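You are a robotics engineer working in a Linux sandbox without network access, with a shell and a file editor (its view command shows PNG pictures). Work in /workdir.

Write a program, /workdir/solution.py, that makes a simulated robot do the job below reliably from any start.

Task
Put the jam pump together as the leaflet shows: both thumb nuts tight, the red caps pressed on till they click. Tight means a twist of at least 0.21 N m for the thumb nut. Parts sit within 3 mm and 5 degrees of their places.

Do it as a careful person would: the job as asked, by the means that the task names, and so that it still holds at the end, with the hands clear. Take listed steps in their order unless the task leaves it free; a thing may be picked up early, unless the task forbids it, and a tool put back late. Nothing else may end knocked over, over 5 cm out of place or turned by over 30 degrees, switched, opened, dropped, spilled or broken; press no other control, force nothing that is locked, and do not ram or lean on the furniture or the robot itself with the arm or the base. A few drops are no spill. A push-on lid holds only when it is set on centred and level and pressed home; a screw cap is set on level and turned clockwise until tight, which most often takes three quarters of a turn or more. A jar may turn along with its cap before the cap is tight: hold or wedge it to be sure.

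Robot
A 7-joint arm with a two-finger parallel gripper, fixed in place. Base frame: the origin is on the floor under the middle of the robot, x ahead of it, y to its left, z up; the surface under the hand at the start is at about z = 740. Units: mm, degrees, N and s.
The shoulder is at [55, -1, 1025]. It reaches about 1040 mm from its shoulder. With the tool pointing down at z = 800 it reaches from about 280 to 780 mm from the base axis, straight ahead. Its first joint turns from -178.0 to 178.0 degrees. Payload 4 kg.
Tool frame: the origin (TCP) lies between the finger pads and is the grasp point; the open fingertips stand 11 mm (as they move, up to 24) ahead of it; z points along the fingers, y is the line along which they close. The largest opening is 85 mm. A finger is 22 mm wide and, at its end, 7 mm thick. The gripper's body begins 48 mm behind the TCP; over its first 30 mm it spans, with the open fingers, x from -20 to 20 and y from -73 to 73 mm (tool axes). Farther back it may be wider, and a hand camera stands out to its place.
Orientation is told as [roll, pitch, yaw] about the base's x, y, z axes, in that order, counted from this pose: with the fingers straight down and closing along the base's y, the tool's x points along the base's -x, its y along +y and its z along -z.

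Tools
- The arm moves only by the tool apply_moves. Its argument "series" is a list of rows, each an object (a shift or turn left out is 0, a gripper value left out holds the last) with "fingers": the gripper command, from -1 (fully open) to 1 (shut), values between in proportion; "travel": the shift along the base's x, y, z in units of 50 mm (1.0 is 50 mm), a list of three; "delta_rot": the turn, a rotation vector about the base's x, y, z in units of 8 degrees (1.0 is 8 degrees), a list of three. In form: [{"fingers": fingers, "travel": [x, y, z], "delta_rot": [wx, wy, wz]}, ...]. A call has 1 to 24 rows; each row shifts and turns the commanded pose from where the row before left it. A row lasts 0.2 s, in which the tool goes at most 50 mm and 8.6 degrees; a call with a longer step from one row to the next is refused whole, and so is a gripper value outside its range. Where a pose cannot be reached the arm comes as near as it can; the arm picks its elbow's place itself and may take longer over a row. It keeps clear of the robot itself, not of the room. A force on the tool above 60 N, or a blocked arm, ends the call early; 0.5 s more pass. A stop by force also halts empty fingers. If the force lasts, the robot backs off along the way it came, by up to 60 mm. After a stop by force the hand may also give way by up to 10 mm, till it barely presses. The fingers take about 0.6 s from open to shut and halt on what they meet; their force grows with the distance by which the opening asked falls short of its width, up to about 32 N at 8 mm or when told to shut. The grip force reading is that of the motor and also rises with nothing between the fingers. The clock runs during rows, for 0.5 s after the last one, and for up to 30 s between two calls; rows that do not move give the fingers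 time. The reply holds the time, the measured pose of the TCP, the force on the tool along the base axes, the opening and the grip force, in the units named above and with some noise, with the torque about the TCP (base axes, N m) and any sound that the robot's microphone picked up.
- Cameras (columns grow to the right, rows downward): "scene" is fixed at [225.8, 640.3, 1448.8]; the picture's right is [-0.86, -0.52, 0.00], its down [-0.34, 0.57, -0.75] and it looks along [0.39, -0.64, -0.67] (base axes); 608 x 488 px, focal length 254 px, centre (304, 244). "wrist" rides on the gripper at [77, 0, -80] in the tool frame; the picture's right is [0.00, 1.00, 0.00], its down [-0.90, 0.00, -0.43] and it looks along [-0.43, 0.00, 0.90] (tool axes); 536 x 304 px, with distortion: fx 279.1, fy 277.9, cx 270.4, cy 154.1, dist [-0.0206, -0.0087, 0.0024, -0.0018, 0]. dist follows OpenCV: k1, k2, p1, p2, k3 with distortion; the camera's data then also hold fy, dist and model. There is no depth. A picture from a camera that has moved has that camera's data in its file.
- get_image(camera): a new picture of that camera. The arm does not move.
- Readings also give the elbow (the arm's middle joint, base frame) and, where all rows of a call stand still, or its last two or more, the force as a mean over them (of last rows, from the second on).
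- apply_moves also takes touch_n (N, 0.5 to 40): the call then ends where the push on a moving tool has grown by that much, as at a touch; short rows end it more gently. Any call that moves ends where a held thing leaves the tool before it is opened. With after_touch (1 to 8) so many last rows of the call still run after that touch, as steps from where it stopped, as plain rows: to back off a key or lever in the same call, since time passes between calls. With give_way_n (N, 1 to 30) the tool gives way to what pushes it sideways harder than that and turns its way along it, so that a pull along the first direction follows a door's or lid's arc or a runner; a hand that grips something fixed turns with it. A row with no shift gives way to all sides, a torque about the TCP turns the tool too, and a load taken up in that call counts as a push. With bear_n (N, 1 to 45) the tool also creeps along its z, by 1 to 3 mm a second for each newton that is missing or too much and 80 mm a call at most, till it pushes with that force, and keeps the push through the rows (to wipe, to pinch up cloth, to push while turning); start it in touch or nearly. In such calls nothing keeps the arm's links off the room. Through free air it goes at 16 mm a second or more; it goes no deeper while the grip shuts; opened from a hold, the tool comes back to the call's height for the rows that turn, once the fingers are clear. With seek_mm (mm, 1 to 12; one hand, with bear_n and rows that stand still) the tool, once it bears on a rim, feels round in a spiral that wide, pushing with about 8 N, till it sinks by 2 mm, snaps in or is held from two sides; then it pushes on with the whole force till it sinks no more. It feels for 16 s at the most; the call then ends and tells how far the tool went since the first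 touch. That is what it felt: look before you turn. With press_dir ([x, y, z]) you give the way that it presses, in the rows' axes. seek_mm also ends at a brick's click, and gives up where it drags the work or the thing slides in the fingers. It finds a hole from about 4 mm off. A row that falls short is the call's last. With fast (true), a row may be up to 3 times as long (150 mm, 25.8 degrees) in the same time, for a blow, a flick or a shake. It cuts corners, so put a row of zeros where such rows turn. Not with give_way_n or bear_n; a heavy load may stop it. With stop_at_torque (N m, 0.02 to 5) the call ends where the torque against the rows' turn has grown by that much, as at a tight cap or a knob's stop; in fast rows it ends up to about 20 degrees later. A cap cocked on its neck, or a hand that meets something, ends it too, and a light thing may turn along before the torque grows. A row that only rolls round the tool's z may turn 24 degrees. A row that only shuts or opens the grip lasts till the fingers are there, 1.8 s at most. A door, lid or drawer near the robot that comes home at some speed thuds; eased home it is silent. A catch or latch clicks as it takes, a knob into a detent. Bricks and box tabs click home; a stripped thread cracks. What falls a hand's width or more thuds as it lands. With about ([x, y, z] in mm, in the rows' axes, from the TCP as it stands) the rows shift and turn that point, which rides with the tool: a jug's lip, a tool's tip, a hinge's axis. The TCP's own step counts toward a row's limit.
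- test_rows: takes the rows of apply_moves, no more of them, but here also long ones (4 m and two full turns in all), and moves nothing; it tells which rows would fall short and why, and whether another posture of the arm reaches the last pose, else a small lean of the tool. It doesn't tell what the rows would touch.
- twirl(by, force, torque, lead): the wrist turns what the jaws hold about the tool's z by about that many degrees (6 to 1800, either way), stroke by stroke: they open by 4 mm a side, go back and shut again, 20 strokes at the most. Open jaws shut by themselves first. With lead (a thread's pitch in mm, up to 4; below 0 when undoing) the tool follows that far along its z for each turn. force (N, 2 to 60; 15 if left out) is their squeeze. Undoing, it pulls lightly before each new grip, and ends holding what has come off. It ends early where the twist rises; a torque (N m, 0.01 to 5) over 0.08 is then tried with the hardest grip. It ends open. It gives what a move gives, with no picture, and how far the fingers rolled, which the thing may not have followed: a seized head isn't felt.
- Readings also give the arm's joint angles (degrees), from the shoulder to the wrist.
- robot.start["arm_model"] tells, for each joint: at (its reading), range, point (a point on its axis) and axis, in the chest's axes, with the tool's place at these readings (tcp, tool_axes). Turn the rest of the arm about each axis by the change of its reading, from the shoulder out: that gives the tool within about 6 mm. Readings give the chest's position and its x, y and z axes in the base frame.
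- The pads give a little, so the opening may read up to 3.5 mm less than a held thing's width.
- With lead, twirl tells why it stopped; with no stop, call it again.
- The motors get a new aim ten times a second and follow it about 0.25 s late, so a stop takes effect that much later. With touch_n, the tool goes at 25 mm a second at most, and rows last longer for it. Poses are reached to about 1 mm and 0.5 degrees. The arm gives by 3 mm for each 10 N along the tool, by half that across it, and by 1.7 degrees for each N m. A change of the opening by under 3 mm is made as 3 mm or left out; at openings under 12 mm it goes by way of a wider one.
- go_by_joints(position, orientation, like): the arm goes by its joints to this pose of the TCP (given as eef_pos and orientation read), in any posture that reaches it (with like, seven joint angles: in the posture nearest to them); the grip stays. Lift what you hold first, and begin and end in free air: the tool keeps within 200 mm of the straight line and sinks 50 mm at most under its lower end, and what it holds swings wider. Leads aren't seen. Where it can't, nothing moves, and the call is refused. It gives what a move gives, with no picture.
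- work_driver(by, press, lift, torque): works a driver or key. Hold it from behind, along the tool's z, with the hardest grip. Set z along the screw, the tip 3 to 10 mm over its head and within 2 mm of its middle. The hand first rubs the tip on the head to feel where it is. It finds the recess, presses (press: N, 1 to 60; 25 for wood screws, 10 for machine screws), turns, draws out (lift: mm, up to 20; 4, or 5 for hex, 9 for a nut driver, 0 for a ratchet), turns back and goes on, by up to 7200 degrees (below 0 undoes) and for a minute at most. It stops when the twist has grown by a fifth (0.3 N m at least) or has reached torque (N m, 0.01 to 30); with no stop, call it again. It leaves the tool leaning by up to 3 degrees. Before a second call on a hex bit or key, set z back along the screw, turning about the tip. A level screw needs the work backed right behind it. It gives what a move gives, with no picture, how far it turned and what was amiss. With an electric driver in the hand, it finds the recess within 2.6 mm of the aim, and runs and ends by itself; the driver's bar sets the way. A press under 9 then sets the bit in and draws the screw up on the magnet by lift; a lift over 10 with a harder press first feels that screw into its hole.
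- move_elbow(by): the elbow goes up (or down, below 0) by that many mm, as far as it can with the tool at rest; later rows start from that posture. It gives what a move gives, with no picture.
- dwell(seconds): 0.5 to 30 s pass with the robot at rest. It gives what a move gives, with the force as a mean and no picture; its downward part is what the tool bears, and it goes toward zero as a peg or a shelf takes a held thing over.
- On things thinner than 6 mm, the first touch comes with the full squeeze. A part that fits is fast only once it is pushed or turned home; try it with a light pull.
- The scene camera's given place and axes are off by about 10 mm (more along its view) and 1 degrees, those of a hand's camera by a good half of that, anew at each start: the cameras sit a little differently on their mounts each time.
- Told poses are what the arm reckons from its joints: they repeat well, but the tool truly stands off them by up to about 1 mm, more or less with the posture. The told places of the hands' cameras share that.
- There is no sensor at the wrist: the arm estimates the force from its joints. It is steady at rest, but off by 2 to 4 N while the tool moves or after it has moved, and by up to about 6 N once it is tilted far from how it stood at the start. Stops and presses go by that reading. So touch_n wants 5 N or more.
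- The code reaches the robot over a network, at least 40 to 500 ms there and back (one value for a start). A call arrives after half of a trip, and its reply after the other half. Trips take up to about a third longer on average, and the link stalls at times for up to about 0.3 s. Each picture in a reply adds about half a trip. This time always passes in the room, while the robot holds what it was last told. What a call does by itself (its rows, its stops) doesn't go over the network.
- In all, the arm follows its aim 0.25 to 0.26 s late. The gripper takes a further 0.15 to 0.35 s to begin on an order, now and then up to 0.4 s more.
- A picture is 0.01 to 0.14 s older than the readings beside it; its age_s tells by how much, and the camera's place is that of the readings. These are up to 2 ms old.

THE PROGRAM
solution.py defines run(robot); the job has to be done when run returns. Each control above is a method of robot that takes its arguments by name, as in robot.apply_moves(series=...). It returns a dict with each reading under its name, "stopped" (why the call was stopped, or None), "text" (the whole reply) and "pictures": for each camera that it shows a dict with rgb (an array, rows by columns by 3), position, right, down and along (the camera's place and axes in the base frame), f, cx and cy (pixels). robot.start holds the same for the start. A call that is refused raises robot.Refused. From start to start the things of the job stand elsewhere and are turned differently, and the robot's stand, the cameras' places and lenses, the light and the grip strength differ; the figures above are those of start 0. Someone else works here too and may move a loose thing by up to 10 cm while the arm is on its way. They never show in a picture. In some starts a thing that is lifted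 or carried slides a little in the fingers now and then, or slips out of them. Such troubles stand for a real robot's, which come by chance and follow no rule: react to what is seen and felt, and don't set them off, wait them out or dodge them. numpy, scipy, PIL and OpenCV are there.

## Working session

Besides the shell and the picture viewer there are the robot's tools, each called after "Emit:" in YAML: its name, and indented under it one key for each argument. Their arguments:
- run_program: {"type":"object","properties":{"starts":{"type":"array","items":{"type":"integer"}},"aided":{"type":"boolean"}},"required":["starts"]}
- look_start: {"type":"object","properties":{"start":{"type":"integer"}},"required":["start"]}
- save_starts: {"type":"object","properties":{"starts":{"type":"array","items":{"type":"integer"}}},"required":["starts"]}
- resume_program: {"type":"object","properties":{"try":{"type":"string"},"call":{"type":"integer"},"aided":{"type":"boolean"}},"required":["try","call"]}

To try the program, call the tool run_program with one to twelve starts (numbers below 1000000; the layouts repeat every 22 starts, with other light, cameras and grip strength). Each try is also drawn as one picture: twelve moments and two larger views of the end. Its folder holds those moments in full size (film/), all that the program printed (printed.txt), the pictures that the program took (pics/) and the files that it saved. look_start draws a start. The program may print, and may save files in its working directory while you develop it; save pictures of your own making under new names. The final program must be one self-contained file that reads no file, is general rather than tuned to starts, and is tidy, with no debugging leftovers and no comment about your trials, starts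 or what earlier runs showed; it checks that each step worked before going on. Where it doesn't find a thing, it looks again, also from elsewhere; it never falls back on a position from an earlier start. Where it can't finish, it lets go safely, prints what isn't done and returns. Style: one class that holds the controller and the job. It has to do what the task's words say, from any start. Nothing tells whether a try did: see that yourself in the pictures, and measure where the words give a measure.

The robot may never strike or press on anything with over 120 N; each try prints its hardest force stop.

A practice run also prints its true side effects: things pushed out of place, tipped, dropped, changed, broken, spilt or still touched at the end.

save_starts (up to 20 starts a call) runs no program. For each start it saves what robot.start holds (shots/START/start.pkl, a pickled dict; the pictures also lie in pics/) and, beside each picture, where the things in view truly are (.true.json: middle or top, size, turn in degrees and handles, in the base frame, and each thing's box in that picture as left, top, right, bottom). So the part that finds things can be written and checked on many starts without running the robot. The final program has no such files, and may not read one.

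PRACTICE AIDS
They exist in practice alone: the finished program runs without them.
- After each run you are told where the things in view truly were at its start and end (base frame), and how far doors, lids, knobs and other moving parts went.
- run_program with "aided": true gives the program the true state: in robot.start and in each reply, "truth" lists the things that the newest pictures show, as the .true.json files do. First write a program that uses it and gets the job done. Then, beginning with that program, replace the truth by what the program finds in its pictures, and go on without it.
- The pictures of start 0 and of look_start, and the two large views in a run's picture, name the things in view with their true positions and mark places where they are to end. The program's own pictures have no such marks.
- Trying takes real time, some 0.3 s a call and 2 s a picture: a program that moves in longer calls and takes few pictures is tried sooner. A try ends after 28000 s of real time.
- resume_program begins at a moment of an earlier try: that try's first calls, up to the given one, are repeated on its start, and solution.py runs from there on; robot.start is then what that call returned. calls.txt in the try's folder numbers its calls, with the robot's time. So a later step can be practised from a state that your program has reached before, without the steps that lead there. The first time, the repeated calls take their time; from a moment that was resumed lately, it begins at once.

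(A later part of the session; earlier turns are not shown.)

```bash
cd /workdir && ls -la . src dev && wc -l src/* && cat dev/build.sh && cat dev/j_full.py
```

```text
.:
total 124
drwxr-xr-x  9 agent agent  4096 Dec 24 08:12 .
drwxr-xr-x 22 root  root   4096 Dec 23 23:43 ..
drwxr-xr-x  2 agent agent  4096 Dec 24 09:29 __pycache__
drwxr-xr-x  2 agent agent  4096 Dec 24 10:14 dev
drwxr-xr-x  2 agent agent  4096 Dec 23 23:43 pics
drwxr-xr-x 35 agent agent  4096 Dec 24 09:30 runs
drwxr-xr-x 28 agent agent  4096 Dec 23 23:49 shots
-rw-r--r--  1 agent agent 82524 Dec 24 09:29 solution.py
drwxr-xr-x  2 agent agent  4096 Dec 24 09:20 src
drwxr-xr-x  3 agent agent  4096 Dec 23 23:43 start0

dev:
total 65088
drwxr-xr-x 2 agent agent     4096 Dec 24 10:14 .
drwxr-xr-x 9 agent agent     4096 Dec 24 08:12 ..
-rw-r--r-- 1 agent agent     2096 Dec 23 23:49 base.py
-rwxr-xr-x 1 agent agent      189 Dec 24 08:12 build.sh
-rw-r--r-- 1 agent agent      879 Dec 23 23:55 cal0.py
-rw-r--r-- 1 agent agent     1744 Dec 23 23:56 cal1.py
-rw-r--r-- 1 agent agent     1431 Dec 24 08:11 cal2.py
-rw-r--r-- 1 agent agent 56792210 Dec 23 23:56 cal5.pkl
-rw-r--r-- 1 agent agent      469 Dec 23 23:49 e1.py
-rw-r--r-- 1 agent agent     1376 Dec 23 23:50 e2.py
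-rw-r--r-- 1 agent agent     1355 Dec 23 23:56 e3.py
-rw-r--r-- 1 agent agent      581 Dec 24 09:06 ed.py
-rwxr-xr-x 1 agent agent      166 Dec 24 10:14 ev.sh
-rw-r--r-- 1 agent agent     1836 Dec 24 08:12 fake.py
-rw-r--r-- 1 agent agent     2744 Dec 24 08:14 harness.py
-rw-r--r-- 1 agent agent      602 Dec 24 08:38 hist.py
-rw-r--r-- 1 agent agent     2143 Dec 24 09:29 j_full.py
-rw-r--r-- 1 agent agent     4180 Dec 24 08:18 j_mech.py
-rw-r--r-- 1 agent agent     4039 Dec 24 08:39 j_nut.py
-rw-r--r-- 1 agent agent      767 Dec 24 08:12 j_survey.py
-rw-r--r-- 1 agent agent     7130 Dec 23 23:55 lib0.py
-rw-r--r-- 1 agent agent      745 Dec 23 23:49 list.py
-rw-r--r-- 1 agent agent    31936 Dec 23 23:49 list.txt
-rw-r--r-- 1 agent agent      422 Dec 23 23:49 mont.py
-rw-r--r-- 1 agent agent     3388 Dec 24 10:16 off.py
-rwxr-xr-x 1 agent agent      181 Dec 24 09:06 par.sh
-rwxr-xr-x 1 agent agent      239 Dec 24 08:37 sel.sh
-rw-r--r-- 1 agent agent      624 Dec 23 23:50 show.py
-rw-r--r-- 1 agent agent     1908 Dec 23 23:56 tri.py
-rw-r--r-- 1 agent agent    33634 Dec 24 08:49 true.pkl
-rw-r--r-- 1 agent agent   662318 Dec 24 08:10 v.png
-rw-r--r-- 1 agent agent  3501266 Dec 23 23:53 v2.png
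-rw-r--r-- 1 agent agent  2756647 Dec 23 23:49 w_a.png
-rw-r--r-- 1 agent agent  2736813 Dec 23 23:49 w_b.png

src:
total 108
drwxr-xr-x 2 agent agent  4096 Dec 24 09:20 .
drwxr-xr-x 9 agent agent  4096 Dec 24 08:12 ..
-rw-r--r-- 1 agent agent  4236 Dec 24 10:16 00_head.py
-rw-r--r-- 1 agent agent  6800 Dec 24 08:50 10_geom.py
-rw-r--r-- 1 agent agent  4921 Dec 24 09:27 20_hand.py
-rw-r--r-- 1 agent agent 16795 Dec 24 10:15 30_image.py
-rw-r--r-- 1 agent agent 14708 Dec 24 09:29 40_motion.py
-rw-r--r-- 1 agent agent 13805 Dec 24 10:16 50_survey.py
-rw-r--r-- 1 agent agent  9446 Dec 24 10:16 60_handle.py
-rw-r--r-- 1 agent agent  8249 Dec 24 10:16 70_job.py
   77 src/00_head.py
  179 src/10_geom.py
   97 src/20_hand.py
  326 src/30_image.py
  261 src/40_motion.py
  234 src/50_survey.py
  168 src/60_handle.py
  166 src/70_job.py
 1508 total
#!/bin/bash
cd /workdir
if [ -z "$1" ]; then cat src/*.py > solution.py; else cat src/*.py dev/harness.py dev/$1.py > solution.py; fi
python3 -m py_compile solution.py && wc -l solution.py
def fmt(t): return f"{t.kind[:7]} {middle_of(t)} ax{angle(t.T[:3,2],Z):.1f} h{heading(t.T[:3,0]):.1f} q{t.quality:.2f}{'L' if t.level else 'f'}"
class Job(Dev):
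    MAXCALLS=1300; MAXSIM=2000; MAXREAL=2500
    truth=None
    def look(s):
        v=super().look(); return v
    def command(s,c,**k):
        r=super().command(c,**k)
        if c=='get_image': s.truth=r.get('truth')
        return r
    def tr(s,p):
        L=[t for t in s.truth or [] if t['name']==p.kind]
        if not L: return ''
        t=min(L,key=lambda t:norm(t['centre']-middle_of(p))); return f" ERR {middle_of(p)-t['centre']} tilt {t['tilt']} yaw {t['yaw']}"
    def survey(s):
        super().survey(); s.log('SURVEY table',s.table,'mount',(inv(s.told_mount)@s.mount)[:3,3])
        for t in s.things: s.log('  T',fmt(t))
    def inspect(s,p):
        r=super().inspect(p); s.log('INSPECT',r,fmt(p),s.tr(p)); return r
    def search(s,kind,*a,**k):
        r=super().search(kind,*a,**k); s.log('  search',' | '.join(fmt(p) for p in r[:4])); return r
    def plan(s,p,*a):
        t=time.time(); r=super().plan(p,*a)
        s.log('PLAN',p.kind,f'{time.time()-t:.0f}s',r and f'cost {r.cost:.1f} grip {r.grip[:3,3]} pitch {rotvec(FINGERS_DOWN@r.grip[:3,:3].T)[1]:.0f} drop {r.drop} span {r.span:.0f} q {s.posture(r.grasp[None])[0][0].round()}'); return r
    def seen_in(s,p,v):
        r=super().seen_in(p,v); s.log('SEEN',round(r,2),s.tr(p),s.reply['joint angles']); return r
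    def measure_grip(s,p,v,**k):
        g=p.grip.copy(); super().measure_grip(p,v,**k)
        s.log('GRIP',k['down'],'d',p.grip[:3,3]-g[:3,3],'rot',rotvec(p.grip[:3,:3]@g[:3,:3].T),'q',support(p,[evidence(v,p.kind,[],s.table)]),s.tr(p))
    def advance(s,sh,**k):
        r=super().advance(sh,**k)
        if r>1.5: s.log('LEFT',round(r,1),'of',round(norm(sh),1))
        return r
    def check(s,p,slot):
        try: super().check(p,slot)
        finally: s.log('CHECK',fmt(p),to_local(slot,p.T[:3,3]),s.tr(p))
    def attempt(s,step,slot):
        s.log('ATTEMPT',step.kind)
        try: return super().attempt(step,slot)
        except RuntimeError as e: s.log('TROUBLE',e); raise
```

```bash
cd /workdir && cat src/00_head.py src/10_geom.py src/20_hand.py
```

```text
"""Puts the jam pump together in the order of its leaflet.

The hand camera is calibrated on the kit itself. Every thing is a small solid model whose edges are
fitted to the pictures; grasps and paths are planned against these models. Units: mm, degrees, N.
"""
from collections import namedtuple
from functools import cache
from itertools import product
from types import SimpleNamespace

import cv2
import numpy as np
from numpy.linalg import inv, norm
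from scipy.spatial import KDTree
from scipy.spatial.transform import Rotation

X, Y, Z = np.eye(3)
FINGERS_DOWN = np.diag([-1.0, 1.0, -1.0])
WIDEST = 85.0

# A shape is a list of prisms along its z; hy is None for a round one; holes are (x, y, radius).
Prism = namedtuple("Prism", "x y z0 z1 hx hy holes")
RIM, FAR_RIM, MOUTH, FAR_MOUTH, FLANK = range(5)
EDGE_WEIGHTS = np.array([1.0, 0.7, 1.4, 0.3, 0.7])


def box(length, width, z0, z1, x=0.0, y=0.0, holes=()):
    return Prism(x, y, z0, z1, length / 2, width / 2, tuple((at, 0.0, d / 2) for at, d in holes))


def rod(diameter, z0, z1, x=0.0, y=0.0, bore=0.0):
    return Prism(x, y, z0, z1, diameter / 2, None, ((x, y, bore / 2),) if bore else ())


PORTS, STUDS, CUPS = (-50, 0, 50), (-98, 98), (-60, 0, 60)
CUP_ROW, BOARD, THREAD, PITCH = 66, 6, 7.5, 1.25
SHAPES = {
    "body": [box(268, 80, 0, BOARD), box(228, 56, BOARD, 46, holes=[(x, 12.5) for x in PORTS])]
            + [rod(7.8, 46, 140, x) for x in STUDS] + [box(14, 23, 17, 31, x, -39.5) for x in PORTS]
            + [rod(11, BOARD, 9, x, y) for x in (-124, 124) for y in (-31, 31)],
    "rack": [box(176, 200, 0, BOARD)] + [rod(38, BOARD, 21.5, x, CUP_ROW, 29.8) for x in CUPS]
            + [rod(21, BOARD, 24, x, -68, 12.2) for x in CUPS] + [rod(25, BOARD, 23, x, -2) for x in CUPS],
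    "mat": [box(150, 200, 0, BOARD)],
    "rest": [box(10, 160, 0, 14, x) for x in (-75, 75)] + [box(140, 24, 0, 4)],
    "leaflet": [box(421, 298, -2, 0, y=149)],
    "leaflet stand": [box(423, 298, -140, 0, y=149)],
    "next station": [box(400, 300, 0, 300, -680, 270), box(400, 90, 0, 55, -650, 95), box(400, 380, 0, 1, -640, -50)],
    "seat plate": [box(227.7, 51.7, 0, 10, holes=[(x, 37.5) for x in PORTS] + [(x, 9.5) for x in STUDS])],
    "clamp plate": [box(228, 48, 0, 10, holes=[(x, 13.5) for x in PORTS] + [(x, 9.4) for x in STUDS])],
    "yoke bar": [box(128, 24, 0, 12, holes=[(x, 9.4) for x in PORTS])],
    "check valve": [rod(10.8, 0, 16), rod(22.8, 16, 27.7)],
    "cylinder": [rod(35.5, 0, 69, bore=28.3)],
    "piston": [rod(26.7, 0, 21), rod(11.8, 21, 91), rod(7.8, 91, 111.8), rod(5.7, 111.8, 113)],
    "thumb nut": [rod(17, 0, 7, bore=8.3), rod(29.4, 7, 20, bore=8.3)],
    "rod cap": [rod(18.5, 0, 16.5), rod(8.2, 0, 1)],
}
OFF_LIMITS = ("leaflet stand", "next station")
COLOURS = {"seat plate": "blue", "check valve": "orange", "thumb nut": "brass", "yoke bar": "black",
           "rod cap": "red", "rack": "green", "mat": "green", "rest": "green"}
# How well the pictures bear out the edges of a part that is seen clearly.
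CLEARLY = {"seat plate": 0.2, "check valve": 0.16, "cylinder": 0.13, "piston": 0.08, "clamp plate": 0.18,
           "thumb nut": 0.16, "yoke bar": 0.2, "rod cap": 0.16}
HUES = {"red": (-13, 17), "orange": (28, 24), "brass": (83, 27), "green": (168, 23), "blue": (220, 20)}

# One step of the leaflet: where along the body the parts go and how high they end, how far they slide
# in, how far above their places they may be let go, and the thing that shows where those places are.
Step = namedtuple("Step", "kind places z entry drops guide")
STEPS = (Step("seat plate", (0,), 46, 94, (1, 3), "body"),
         Step("check valve", PORTS, 30, 16, (7, 9, 10.5), "body"),
         Step("cylinder", PORTS, 46, 12, (1,), "seat plate"),
         Step("piston", PORTS, 58, 58, (1, 8), "cylinder"),
         Step("clamp plate", (0,), 116, 55, (1,), "body"),
         Step("thumb nut", STUDS, 126, 14, (8,), "body"),
         Step("yoke bar", (0,), 150, 21, (1,), "clamp plate"),
         Step("rod cap", PORTS, 162, 9, (2,), "yoke bar"))
# Where the camera stands over the station (across, away) and how far the hand tilts to see all of it.
OVERVIEWS = ((280, 0, 27), (260, -210, 17), (0, -230, 15), (-260, -210, 17), (-280, 20, 27))


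# ---------------------------------------------------------------- geometry

def unit(v):
    v = np.asarray(v, float)
    return v / np.maximum(np.linalg.norm(v, axis=-1, keepdims=True), 1e-12)


def turn(axis, degrees):
    """Rotation matrix about an axis."""
    return Rotation.from_rotvec(unit(axis) * np.radians(degrees)).as_matrix()


def turn_between(a, b):
    """The smallest rotation that takes direction a to direction b."""
    axis = np.cross(a, b)
    if np.linalg.norm(axis) < 1e-9:
        axis = np.cross(a, X if abs(a[0]) < 0.9 else Y)
    return turn(axis, angle(a, b))


def rotvec(R):
    return Rotation.from_matrix(R).as_rotvec(degrees=True)


def angle(a, b):
    return np.degrees(np.arccos(np.clip((unit(a) * unit(b)).sum(-1), -1, 1)))


def wrap(degrees):
    return (degrees + 180) % 360 - 180


def heading(v):
    return np.degrees(np.arctan2(v[..., 1], v[..., 0]))


def pose(p=(0, 0, 0), R=None):
    T = np.eye(4)
    T[:3, 3] = p
    if R is not None:
        T[:3, :3] = R
    return T


def shifted(T, by):
    return pose(T[:3, 3] + by, T[:3, :3])


def to_world(T, points):
    return np.asarray(points, float) @ T[:3, :3].T + T[:3, 3]


def to_local(T, points):
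    return (np.asarray(points, float) - T[:3, 3]) @ T[:3, :3]


def nudged(T, twist):
    """T shifted by twist[:3] and turned about its own origin by twist[3:] (radians)."""
    return pose(T[:3, 3] + twist[:3], Rotation.from_rotvec(twist[3:]).as_matrix() @ T[:3, :3])


def between(A, B, mm, degrees):
    """Poses on the straight way from A to B (B included) in steps of at most mm and degrees."""
    twist = np.r_[B[:3, 3] - A[:3, 3], np.radians(rotvec(B[:3, :3] @ A[:3, :3].T))]
    n = int(np.ceil(max(norm(twist[:3]) / mm, np.degrees(norm(twist[3:])) / degrees, 1e-6)))
    return [nudged(A, twist * (i + 1) / n) for i in range(n)]


def grid(radius, step):
    """Level shifts that fill a circle."""
    ticks = np.arange(-int(radius / step), int(radius / step) + 1) * step
    return np.array([(x, y, 0.0) for x, y in product(ticks, ticks) if np.hypot(x, y) <= radius])


def bounding_radius(shape):
    return max(np.hypot(np.hypot(abs(p.x) + p.hx, abs(p.y) + (p.hy or 0)), max(-p.z0, p.z1)) for p in shape)


def distance_to(shape, q):
    """Signed distance from points q, given in the shape's frame, to the shape with its holes filled."""
    best = np.full(q.shape[:-1], np.inf)
    for p in shape:
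        x, y = np.abs(q[..., 0] - p.x), np.abs(q[..., 1] - p.y)
        if p.hy is None:
            side = np.hypot(x, y) - p.hx
        else:
            x, y = x - p.hx, y - p.hy
            side = np.hypot(np.maximum(x, 0), np.maximum(y, 0)) + np.minimum(np.maximum(x, y), 0)
        end = np.maximum(p.z0 - q[..., 2], q[..., 2] - p.z1)
        outside = np.hypot(np.maximum(side, 0), np.maximum(end, 0))
        best = np.minimum(best, outside + np.minimum(np.maximum(side, end), 0))
    return best


def cast(shape, eye, rays):
    """Distance along unit rays from eye to the shape, all in the shape's frame; inf where they miss."""
    rays = np.where(np.abs(rays) < 1e-9, 1e-9, rays)
    flat = rays[:, 0] ** 2 + rays[:, 1] ** 2

    def slab(axis, low, high):
        a, b = (low - eye[axis]) / rays[:, axis], (high - eye[axis]) / rays[:, axis]
        return np.minimum(a, b), np.maximum(a, b)

    def disc(x, y, r):
        dx, dy = eye[0] - x, eye[1] - y
        middle = -(dx * rays[:, 0] + dy * rays[:, 1]) / flat
        square = middle ** 2 - (dx * dx + dy * dy - r * r) / flat
        half = np.where(square > 0, np.sqrt(np.abs(square)), -1.0)
        return middle - half, middle + half

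    best = np.full(len(rays), np.inf)
    for p in shape:
        spans = [slab(2, p.z0, p.z1)]
        if p.hy is None:
            spans.append(disc(p.x, p.y, p.hx))
        else:
            spans += [slab(0, p.x - p.hx, p.x + p.hx), slab(1, p.y - p.hy, p.y + p.hy)]
        enter, leave = np.max([s[0] for s in spans], 0), np.min([s[1] for s in spans], 0)
        for hole in p.holes:
            a, b = disc(*hole)
            enter = np.where((a < enter) & (enter < b), b, enter)
        best = np.where((enter < leave) & (enter > 0), np.minimum(best, enter), best)
    return best


def outline(shape, eye, step):
    """Points on the edges of a shape that face the eye, about step mm apart.

    Columns: point (0:3), tangent (3:6), way out of the material (6:9), kind of edge (9), prism (10).
    """
    rows = []

    def add(points, tangents, outward, kind, index):
        block = np.empty((len(points), 11))
        block[:, 0:3], block[:, 3:6], block[:, 6:9], block[:, 9:] = points, tangents, outward, (kind, index)
        rows.append(block)

    def spread(half):
        n = max(2, int(2 * half / step))
        return ((np.arange(n) + 0.5) / n * 2 - 1) * half

    def circle(x, y, r):
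        a = np.linspace(0, 2 * np.pi, max(12, int(2 * np.pi * r / step)), endpoint=False)
        out = np.c_[np.cos(a), np.sin(a), 0 * a]
        return out * r + (x, y, 0), out

    for index, p in enumerate(shape):
        centre = np.array([p.x, p.y, 0.0])
        if p.hy is None:
            contours = [(*circle(p.x, p.y, p.hx), RIM)]
            toward = (eye - centre) * (1, 1, 0)
            graze = np.degrees(np.arccos(min(1.0, p.hx / max(norm(toward), 1e-6))))
            grazing = [turn(Z, s * graze) @ unit(toward) for s in (1, -1)] if graze > 10 else []
            uprights = [(centre + out * p.hx, out) for out in grazing]
        else:
            contours = []
            for out, half, along in ((X, p.hx, p.hy), (-X, p.hx, p.hy), (Y, p.hy, p.hx), (-Y, p.hy, p.hx)):
                points = centre + out * half + spread(along)[:, None] * np.array([-out[1], out[0], 0])
                contours.append((points, np.tile(out, (len(points), 1)), RIM))
            corners = [(centre + (sx * p.hx, sy * p.hy, 0), np.array([sx, sy, 0.0]))
                       for sx in (1, -1) for sy in (1, -1)]
            uprights = [(c, out) for c, out in corners if ((eye - c) * out).max() > 0]
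        for hole in p.holes:
            points, out = circle(*hole)
            contours.append((points, -out, MOUTH))
        for points, out, kind in contours:
            tangents = np.c_[-out[:, 1], out[:, 0], out[:, 2]]
            wall_seen = ((eye - points) * out).sum(1) > 0
            for z, sign in ((p.z1, 1), (p.z0, -1)):
                if (eye[2] - z) * sign > 0:
                    add(points + z * Z, tangents, out, kind, index)
                else:
                    add(points[wall_seen] + z * Z, tangents[wall_seen], sign * Z, kind + 1, index)
        heights = ((p.z0 + p.z1) / 2 + spread((p.z1 - p.z0) / 2))[:, None] * Z
        for foot, out in uprights:
            add(foot + heights, Z, out, FLANK, index)
    return np.vstack(rows)


# ---------------------------------------------------------------- the hand

def fingertip(gap):
    """How far the fingertips stand ahead of the TCP at this opening; they swing on a link."""
    return np.sqrt(57.5 ** 2 - (37 - (WIDEST - gap) / 2) ** 2) - 33.2


def hand_spheres(gap):
    """Spheres (x, y, z, radius) that fill fingers, gripper, camera and wrist, in the tool frame."""
    tip, pad = fingertip(gap), gap / 2
    finger = [(x, pad + 3.5, tip - 3.5 - z, 3.5) for x in (-7.5, -2.5, 2.5, 7.5) for z in range(0, 31, 6)]
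    finger += [(x, pad + 8.5, tip - z, 5) for x in (-3, 3) for z in (11, 19, 27, 35)]
    finger += [(x, pad + y, tip - z, 9) for x in (-9, 0, 9) for y, z in ((8, 46), (20, 49))]
    for x, k in product((-9, 9), (0, 0.33, 0.67, 1)):
        finger.append((x, (1 - k) * (pad + 21) + k * 58, (1 - k) * (tip - 54) - k * (66 + gap / 4), 10))
        finger.append((x, (1 - k) * (pad + 6) + k * 13, (1 - k) * (tip - 50) - k * 80, 9))
    body = [(0, -15, -68, 20), (0, 15, -68, 20), (0, 0, -112, 40), (0, 0, -140, 42), (84, 0, -93, 21),
            (55, 0, -110, 11), (-44, 0, -97, 21), (-44, 0, -115, 21), (0, 0, -185, 72)]
    body += [(0, 0, z, 50) for z in (-230, -270, -310)]
    return np.array(finger + [(x, -y, z, r) for x, y, z, r in finger] + body, float)


def finger_shape(gap):
    """What the fingers hide from the hand camera, with a little to spare, in the tool frame."""
    tip, pad = fingertip(gap), gap / 2
    return [prism for s in (1, -1) for prism in (
        box(24, 9.5, tip - 38, tip + 1.5, y=s * (pad + 3.5)), box(19, 9, tip - 38, tip - 2, y=s * (pad + 12)),
        box(40, 18, tip - 75, tip - 38, y=s * (pad + 7)), box(30, 20, tip - 75, tip - 41, y=s * (pad + 23)),
        box(30, 40, -90, tip - 52, y=s * (pad + 30)))]


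@cache
def hull_of(kind):
    """Points on the surface of a kind of thing."""
    points = []
    for p in SHAPES[kind]:
        if p.hy is None:
            around = [(p.hx * np.cos(a), p.hx * np.sin(a)) for a in np.arange(12) * np.pi / 6]
        else:
            around = product(np.linspace(-p.hx, p.hx, int(p.hx / 4.5) + 2), (-p.hy, 0, p.hy))
        levels = np.linspace(p.z0, p.z1, int((p.z1 - p.z0) / 14) + 2)
        points += [(p.x + x, p.y + y, z) for (x, y), z in product(around, levels)]
    return np.array(points)


def gripped(kind):
    """The prism by which a kind of part is held."""
    return SHAPES[kind][int(kind in ("check valve", "piston", "thumb nut"))]


def width_of(kind):
    return 2 * (gripped(kind).hy or gripped(kind).hx)


def spins_of(kind):
    """Turns about its own z that leave a part as it is."""
    return np.array([pose(R=turn(Z, a)) for a in range(0, 360, 180 if gripped(kind).hy else 15)])


def symmetries_of(kind):
    spins, flip = spins_of(kind), pose(Z * gripped(kind).z1, turn(X, 180))
    return np.vstack([spins, flip @ spins]) if len(SHAPES[kind]) == 1 else spins


@cache
def grips_of(kind):
    """Ways to have a part between the pads: the tool's pose in the part's frame as it is held and as it is
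    taken, the width that the fingers then span, and how poor a hold it is. A plate or bar that is hard to
    reach may be taken askew: it lines up with the pads as they shut.
    """
    p, width = gripped(kind), width_of(kind)
    tip, spheres, middle = fingertip(width), hand_spheres(width), Z * (p.z0 + p.z1) / 2
    face = np.array(list(product(np.arange(-p.hx, p.hx) if p.hy else [0], [0], np.linspace(p.z0, p.z1, 30))))
    askew = [(0, 0)]
    if p.hy:
        contacts = product([middle + X * x for x in (0, -20, 20, -45, 45)], [0], (-2, 0, 1.5, 3, 5, 8))
        askew += [(0, roll) for roll in (-9, -6, -3, 3, 6, 9)]
        askew += [(sign * skew, 0) for sign in (1, -1) for skew in (10, 20, 30, 40, 50) if skew * p.hx < 3300]
    elif p.z1 - p.z0 > 30:
        contacts = product([Z * z for z in np.arange(p.z1 - 6, p.z0, -11)], (0, -5, 5), (5, 12))
    else:
        contacts = product([middle], (0, -3, 3, -6, 6, -9, 9), (-1, 1, 3, 5, 8))
    ways = []
    for (spot, across, depth), pitch in product(contacts, range(-170, 181, 10)):
        R = FINGERS_DOWN @ turn(Y, pitch)
        T = pose(spot - R @ (across, 0, tip - depth), R)
        on_pad = to_local(T, face)
        hold = np.minimum(11 - np.abs(on_pad[:, 0]), tip - on_pad[:, 2]).max()
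        if hold > 3.5 and (distance_to(SHAPES[kind], to_world(T, spheres[:, :3])) - spheres[:, 3]).min() > -0.3:
            cost = 0.12 * (11 - hold) ** 2 + 0.1 * (12 - depth) + 0.15 * abs(spot[0])
            for skew, roll in askew[:1 if spot[0] else None]:
                taken = pose(spot, turn(Z, skew) @ turn(X, roll)) @ pose(-spot) @ T
                span = (width + 24 * np.sin(np.radians(abs(skew)))) / np.cos(np.radians(skew)) + abs(roll) / 6
                ways.append((T, taken, span, cost + 0.4 * abs(roll) + 0.2 * abs(skew) + 4 * bool(skew)))
    return [np.array(column) for column in zip(*ways)]
```

```bash
cd /workdir && cat src/60_handle.py src/70_job.py
```

```text
    # ------------------------------------------------------------ planning a grasp

    def strain(self, poses, gap):
        """How awkward each tool pose is for the arm: infinite where it is out of reach or in the table."""
        flat, spheres = poses.reshape(-1, 4, 4), hand_spheres(gap)
        costs = np.full(len(flat), np.inf)
        usable = flat[:, 2, 2] < 0.1
        lowest = (flat[usable, 2, :3] @ spheres[:, :3].T - spheres[:, 3]).min(1) + flat[usable, 2, 3]
        usable[usable] = lowest > self.table + 1.2
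        for shift in (np.eye(4), pose(-Z * 40)):
            if usable.any():
                usable[usable] = self.reachable(flat[usable] @ shift)
        if usable.any():
            q = np.abs(self.posture(flat[usable])[0])
            limits = np.maximum([35 - q[:, 3], q[:, 4] - 80, q[:, 5] - 105, 25 - q[:, 5], q[:, 6] - 135], 0).sum(0)
            costs[usable] = 0.04 * angle(flat[usable, :3, 2], -Z) + 0.08 * limits
        return costs.reshape(poses.shape[:-2])

    def crowding(self, poses, costs, part, opening, rise):
        """The costs of tool poses, raised by how near the hand gets to things as it comes, grips and rises."""
        width, room = width_of(part.kind), np.where(np.isfinite(costs), 60.0, 0.0)
        for gap, back, up in ((width, 0, 0), (opening, 0, 0), (opening, 18, 0), (opening, 40, 0),
                              (width, 0, rise / 2), (width, 0, rise)):
            free = room > 0.7
            if free.any():
                moved = pose(Z * up) @ poses[free] @ pose(-Z * back)
                room[free] = np.minimum(room[free], self.hand_room(moved, gap, (part,))) * self.reachable(moved)
        return np.where(room > 0.7, costs + 0.6 * np.maximum(4.5 - room, 0) ** 2, np.inf)

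    def plan(self, part, goals, drops, entry):
        """The best grasp that takes a part to one of the goals, or to one of the drops above it; None if none does."""
        (grips, taken, spans, costs), width = grips_of(part.kind), width_of(part.kind)
        costs = costs + np.random.default_rng(part.tries).random(len(costs)) * min(2 * part.tries, 6)
        ends, drops = np.vstack([pose(Z * drop) @ goals for drop in drops]), np.repeat(drops, len(goals))
        takes, leaves = part.T @ symmetries_of(part.kind) @ taken[:, None], ends @ grips[:, None]
        take_costs, leave_costs = self.strain(takes, width), self.strain(leaves, width) + 0.5 * (drops - drops.min())
        bounds = costs + take_costs.min(1) + leave_costs.min(1)
        best, least = None, np.inf
        for i in np.argsort(bounds)[:600]:
            if bounds[i] >= least - 1:
                break
            leaving = self.crowding(leaves[i], leave_costs[i], part, width + 9, entry + 14)
            if costs[i] + take_costs[i].min() + leaving.min() >= least - 1:
                continue
            taking = self.crowding(takes[i], take_costs[i], part, spans[i] + 9, 25) + 0.2 * self.effort(takes[i])
            if spans[i] > width + 3:
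                taking[self.part_room(part, pose(Z * 5) @ takes[i] @ inv(grips[i])) < 0] = np.inf
            a = taking.argmin()
            roll = self.posture(leaves[i])[0][:, 6] - self.posture(takes[i])[0][a, 6]
            b = (leaving + np.abs(roll) / 200).argmin()
            if costs[i] + taking[a] + leaving[b] < least:
                least = costs[i] + taking[a] + leaving[b]
                best = SimpleNamespace(grasp=takes[i, a], span=spans[i], grip=inv(grips[i]), drop=drops[b],
                                       goal=shifted(ends[b], -Z * drops[b]), cost=least)
        return best

    def free_spots(self, part):
        """Two places on the table, well within reach, that have room for a part and the hand."""
        spots = to_world(self.station, list(product(range(-330, 391, 20), range(-310, -29, 20), [0])))
        room = self.clearance(spots + Z * 3, part.span / 2 + 25, (part,), table=False)
        costs = (0.03 * norm(spots - middle_of(part), axis=1) - room
                 + 0.2 * np.abs(norm((spots - self.shoulder)[:, :2], axis=1) - 480))
        first = spots[costs.argmin()]
        return first, spots[np.argmin(costs + 100 * (norm(spots - first, axis=1) < 120))]

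    def plan_detour(self, part):
        """A grasp that sets a part on a free spot of the table, as nearly upright as one grasp allows."""
        spots = self.free_spots(part)
        for tilt in (0, 90, 180) if is_round(part) else (0,):
            goals = []
            for spot, way in product(spots, (90, -90) if tilt == 90 else (0,) if is_round(part) else (90, 45, 135)):
                there = new_thing(part.kind, pose(R=turn(Z, heading(spot - self.shoulder) + way) @ turn(Y, tilt)))
                there.T[:3, 3] = spot - np.r_[middle_of(there)[:2], bottom_of(there)]
                goals += list(there.T @ spins_of(part.kind)[::12 if tilt == 90 else 1])
            plan = self.plan(part, np.array(goals), (0,), 0)
            if plan:
                return plan
        return None

    # ------------------------------------------------------------ handling

    def seen_in(self, part, views):
        """How well the pictures bear out a part where it is thought to be."""
        return support(part, [evidence(view, part.kind, self.all_but(part), self.table) for view in views])[0]

    def pick(self, part, plan):
        width = width_of(part.kind)
        way_in = [plan.grasp @ pose(-Z * back) for back in (40, 18, 0)]
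        self.opening = opening = max((min(plan.span + extra, WIDEST) for extra in (20, 14, 9)),
                                     key=lambda gap: min(self.hand_room(way_in, gap, (part,)).min(), 3))
        part.tries += 1
        self.travel(way_in[0])
        if self.seen_in(part, [self.look()]) < 0.04 - 0.07 * part.tries:
            raise RuntimeError("the part is no longer where it was")
        if self.advance(plan.grasp[:3, 2] * 40) > 2.5:
            self.back_off()
            raise RuntimeError("the fingers met something on their way in")
        self.settle(plan.grasp, Z * fingertip(width), mm=0.8)
        self.set_opening(0)
        if not width - 4 < self.gap < width + 2.5:
            self.set_opening(opening)
            self.back_off()
            raise RuntimeError("the fingers did not close on the part")
        pivot, closing = self.pad_point(), self.tool[:3, 1]
        part.T = pose(pivot, turn_between(plan.grasp[:3, 1], closing)) @ pose(-pivot) @ plan.grasp @ plan.grip
        part.grip = inv(self.tool) @ shifted(part.T, closing * (closing @ (pivot - part.T[:3, 3])))
        self.measure_grip(part, self.look(), along=2, down=0, swing=0 if part.level else 2)
        self.held = part
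        self.advance(Z * 25, push=20)

    def pad_point(self):
        """About where the pads hold a part."""
        return to_world(self.tool, Z * (fingertip(self.gap) - 6))

    def measure_grip(self, part, view, along, down, swing):
        """Finds how a part sits between the pads, given about how far it may have slid and swung there."""
        closing, pivot, before = self.tool[:3, 1], self.pad_point(), self.tool @ part.grip
        level = unit(np.cross(closing, Z))
        evidences = [evidence(view, part.kind, [], self.table)]
        slides = np.array(list(product(*(np.arange(-4 * mm, 4 * mm + 0.1, 0.5) for mm in (along, down)))))
        shifts, doubts = slides @ (level, Z), np.abs(slides) @ (0.02 / np.maximum((along, down), 0.1))
        found = []
        for degrees in np.arange(-4 * swing, 4 * swing + 0.1, 2):
            part.T = pose(pivot, turn(closing, degrees)) @ pose(-pivot) @ before
            quality = support(part, evidences, shifts, sharp=False) - doubts - 0.005 * abs(degrees)
            found.append((quality.max(), shifted(part.T, shifts[quality.argmax()])))
        part.T = max(found, key=lambda pair: pair[0])[1]
        ways = freedom((level * along / 4, closing * 0.3, Z * down / 4), (closing * swing * part.span / 500,))
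        fit(part, [view], [], ways, (3, 2, 1.5), pivot)
        part.grip = inv(self.tool) @ part.T

    def carry(self, part, goal):
        """Takes the held part to a pose in free air and looks at how it is held there."""
        self.travel(goal @ inv(part.grip))
        view = self.look()
        self.measure_grip(part, view, along=0.5, down=3, swing=5)
        return view

    def let_go(self):
        part, self.held = self.held, None
        part.T = self.tool @ part.grip
        self.set_opening(self.gap + 9)
        self.back_off()

    def set_down(self, part, goal):
        self.carry(part, shifted(goal, Z * 20))
        self.move(shifted(goal, Z * 8) @ inv(part.grip))
        self.move(shifted(self.aim, -Z * 9), mm=3, touch_n=6)
        self.let_go()
        part.level = False

    def move_aside(self, part):
        plan = self.plan_detour(part)
        if not plan:
            part.tries += 1
            raise RuntimeError("the part cannot be gripped where it is")
        self.pick(part, plan)
        self.set_down(part, plan.goal)
        part.tries -= 1

    def put_away(self):
        """Sets whatever the hand holds down on a free spot, turned as it is held."""
        part = self.held
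        part.T = self.tool @ part.grip
        spot = self.free_spots(part)[0]
        part.T = pose(R=turn(Z, heading(spot - self.shoulder) - heading(self.tool[:3, 3] - self.shoulder))) @ part.T
        self.set_down(part, shifted(part.T, spot - np.r_[middle_of(part)[:2], bottom_of(part)]))

    # ------------------------------------------------------------ the job

    def insert(self, part, step, slot, plan):
        """Lines the held part up over its place and slides it in, trying a little to each side if it catches."""
        guide = min((thing for thing in self.of_kind(step.guide) if thing.fitted or thing is self.body),
                    key=lambda thing: norm(thing.T[:2, 3] - slot[:2, 3]))
        along = 0 if is_round(guide) else to_local(self.body.T, slot[:3, 3])[0]
        goal = plan.goal
        for offset in [0 * X] + [turn(Z, 130 * i) @ slot[:3, 0] * (1.3 + 0.25 * i) for i in range(6)]:
            view = self.carry(part, shifted(goal, Z * (step.entry + 14)))
            seen = new_thing(guide.kind, guide.T)
            fit(seen, [view], self.all_but(guide), freedom((0.3 * X, 0.3 * Y), (0.05 * Z,)), (2.5, 1.5, 1.5))
            goal = pose(np.r_[to_world(seen.T, X * along)[:2], goal[2, 3]], goal[:3, :3])
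            above = shifted(goal, offset + Z * (step.entry + 4)) @ inv(part.grip)
            depth = step.entry + 4 - plan.drop
            if not self.reachable([above])[0] or self.hand_room([shifted(above, -Z * depth)], self.gap)[0] < -2.5:
                raise RuntimeError("the part has shifted too far in the fingers")
            self.settle(above, part.grip[:3, 3], degrees=2 if is_round(part) else 0.25)
            start = self.aim
            left = self.advance(-Z * depth)
            if 1.8 < left < depth - 10:
                left = self.advance(-Z * left, push=16)
            if left < 1.8:
                self.let_go()
                part.T = pose(np.r_[goal[:2, 3], slot[2, 3] + THREAD * (part.kind == "thumb nut")], slot[:3, :3])
                part.level, part.tries = True, 0
                return
            self.move(start, mm=15)
        raise RuntimeError("the part does not go in")

    def screw(self, nut, degrees):
        """Turns a nut down its stud by so many degrees, or until it is tight. Tells whether it is tight."""
        width = width_of(nut.kind)
        self.opening = width + 12
        sinking = min(degrees * PITCH / 360, nut.T[2, 3] - top_of(self.of_kind("clamp plate")[0]))
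        grasp = self.pointing_down_at(nut.T[:3, 3] + Z * (9.5 - 0.25 * sinking), width, (nut,))
        self.travel(shifted(grasp, Z * 30))
        self.settle(shifted(grasp, Z * 16))
        if self.advance(-Z * 16) > 2.5:
            self.back_off()
            raise RuntimeError("the fingers do not get round the nut")
        turned, tight = 0.0, False
        for _ in range(8):
            if tight or degrees - turned < 30:
                break
            reply = self.command("twirl", by=min(degrees - turned, 1800), force=15, torque=0.4, lead=PITCH)
            turned += reply["fingers rolled"]
            tight = bool(reply["stopped"]) and reply["fingers rolled"] < 25
        nut.T = shifted(nut.T, -Z * min(turned * PITCH / 360, max(sinking, 0)))
        self.aim, self.opening = self.tool.copy(), max(self.gap, width + 9)
        self.follow([], rest=1)
        self.back_off()
        return tight

    def tighten_nuts(self):
        """Tightens the nuts in turn. Both are nearly down by then, so that neither levers the clamp plate up."""
        last, first = sorted(self.of_kind("thumb nut"), key=lambda nut: norm(nut.T[:3, 3] - self.tool[:3, 3]))[:2]
        for nut in (last, first, last):
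            self.persist("thumb nut", lambda: self.screw(nut, 1100))

    def press(self, cap):
        """Presses on a cap with the shut fingers until it clicks."""
        self.opening = 0
        above = self.pointing_down_at(to_world(cap.T, Z * (cap.height + 8)), 0)
        self.travel(shifted(above, Z * 15))
        self.settle(above)
        self.advance(-Z * 12, push=6, mm=4)
        for _ in range(8):
            self.move(shifted(self.aim, -Z * 2), rest=2)
            if self.clicked or self.force[2] > 36:
                break
        self.back_off(50)
        if not self.clicked:
            raise RuntimeError("the cap did not click")

    def sits_at(self, part, slot, thread=0.0):
        """Whether a part, as last seen, is in its place or on a thread of this length above it."""
        tilt = angle(part.T[:3, 2], Z)
        tilt = min(tilt, 180 - tilt) if len(part.shape) == 1 else tilt
        miss = middle_of(part) - to_world(slot, Z * part.height / 2)
        return norm(miss - Z * np.clip(miss[2], 0, thread)) < 3 and tilt < 1.5 + 220 / part.span

    def check(self, part, slot):
        """Looks whether a part that was just fitted is in its place."""
        views, others = [self.look(), *self.look_closely(part, 1)], self.all_but(part)
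        evidences = [evidence(view, part.kind, others, self.table) for view in views]
        best = max(refined(part, evidences, others, (slot[2, 3],)), key=lambda candidate: candidate.quality)
        part.quality = best.quality
        if best.quality < 0.5 * CLEARLY[part.kind] or not self.sits_at(best, slot):
            raise RuntimeError("the part is not seen in its place")
        part.T = best.T

    def clear_round_pump(self):
        """Moves parts that stand right by the body to free spots, before the growing pump shuts them in."""
        for kind in ("thumb nut", "yoke bar", "rod cap"):
            for part in self.of_kind(kind):
                self.things.append(new_thing("pump", self.body.T, [box(230, 56, 0, 150), box(130, 28, 0, 180)]))
                shut_in = norm(middle_of(part) - self.body.T[:3, 3]) < 170 and not self.plan_detour(part)
                self.things.pop()
                try:
                    if shut_in and not self.held and self.inspect(part):
                        self.move_aside(part)
                except RuntimeError as trouble:
                    print(f"{kind}: {trouble}")

    def attempt(self, step, slot):
        """Takes a part one move nearer to its place. Tells whether it is there now."""
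        part = self.locate(step.kind)
        if not self.sits_at(part, slot, THREAD * (step.kind == "thumb nut")):
            plan = self.plan(part, slot @ spins_of(step.kind), step.drops, step.entry)
            if not plan:
                self.move_aside(part)
                return False
            self.pick(part, plan)
            self.insert(part, step, slot, plan)
        if step.kind == "thumb nut" and part.T[2, 3] > slot[2, 3] + 1.5:
            self.screw(part, (part.T[2, 3] - slot[2, 3] - 0.7) / PITCH * 360)
        if step.kind == "rod cap" and not self.clicked:
            self.press(part)
        self.check(part, slot)
        part.fitted = True
        return True

    def persist(self, kind, action):
        """Repeats an action until it tells that it is done."""
        for _ in range(12):
            try:
                if self.held:
                    self.put_away()
                self.straighten_arm()
                if action():
                    return
            except RuntimeError as trouble:
                print(f"{kind}: {trouble}")
        raise RuntimeError(f"a {kind} could not be fitted")

    def withdraw(self):
        """Lets go of anything that is held and takes the hand well away from the pump."""
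        try:
            if self.held:
                self.put_away()
            self.travel(self.raised(self.aim, self.table + 330))
        except RuntimeError as trouble:
            print(f"The hand could not withdraw: {trouble}")

    def run(self):
        undone = [(step, x) for step in STEPS for x in step.places]
        try:
            self.survey()
            self.clear_round_pump()
            while undone:
                (step, x), self.clicked = undone[0], False
                self.persist(step.kind, lambda: self.attempt(step, self.body.T @ pose((x, 0, step.z))))
                if step.kind == "thumb nut" and x == step.places[-1]:
                    self.tighten_nuts()
                undone.pop(0)
        except (RuntimeError, LookupError) as trouble:
            print(f"Stopped: {trouble}. Not done: {', '.join(step.kind for step, _ in undone)}.")
        else:
            print("The jam pump is together, the nuts are tight and the caps have clicked.")
        self.withdraw()


def run(robot):
    JamPumpJob(robot).run()
```

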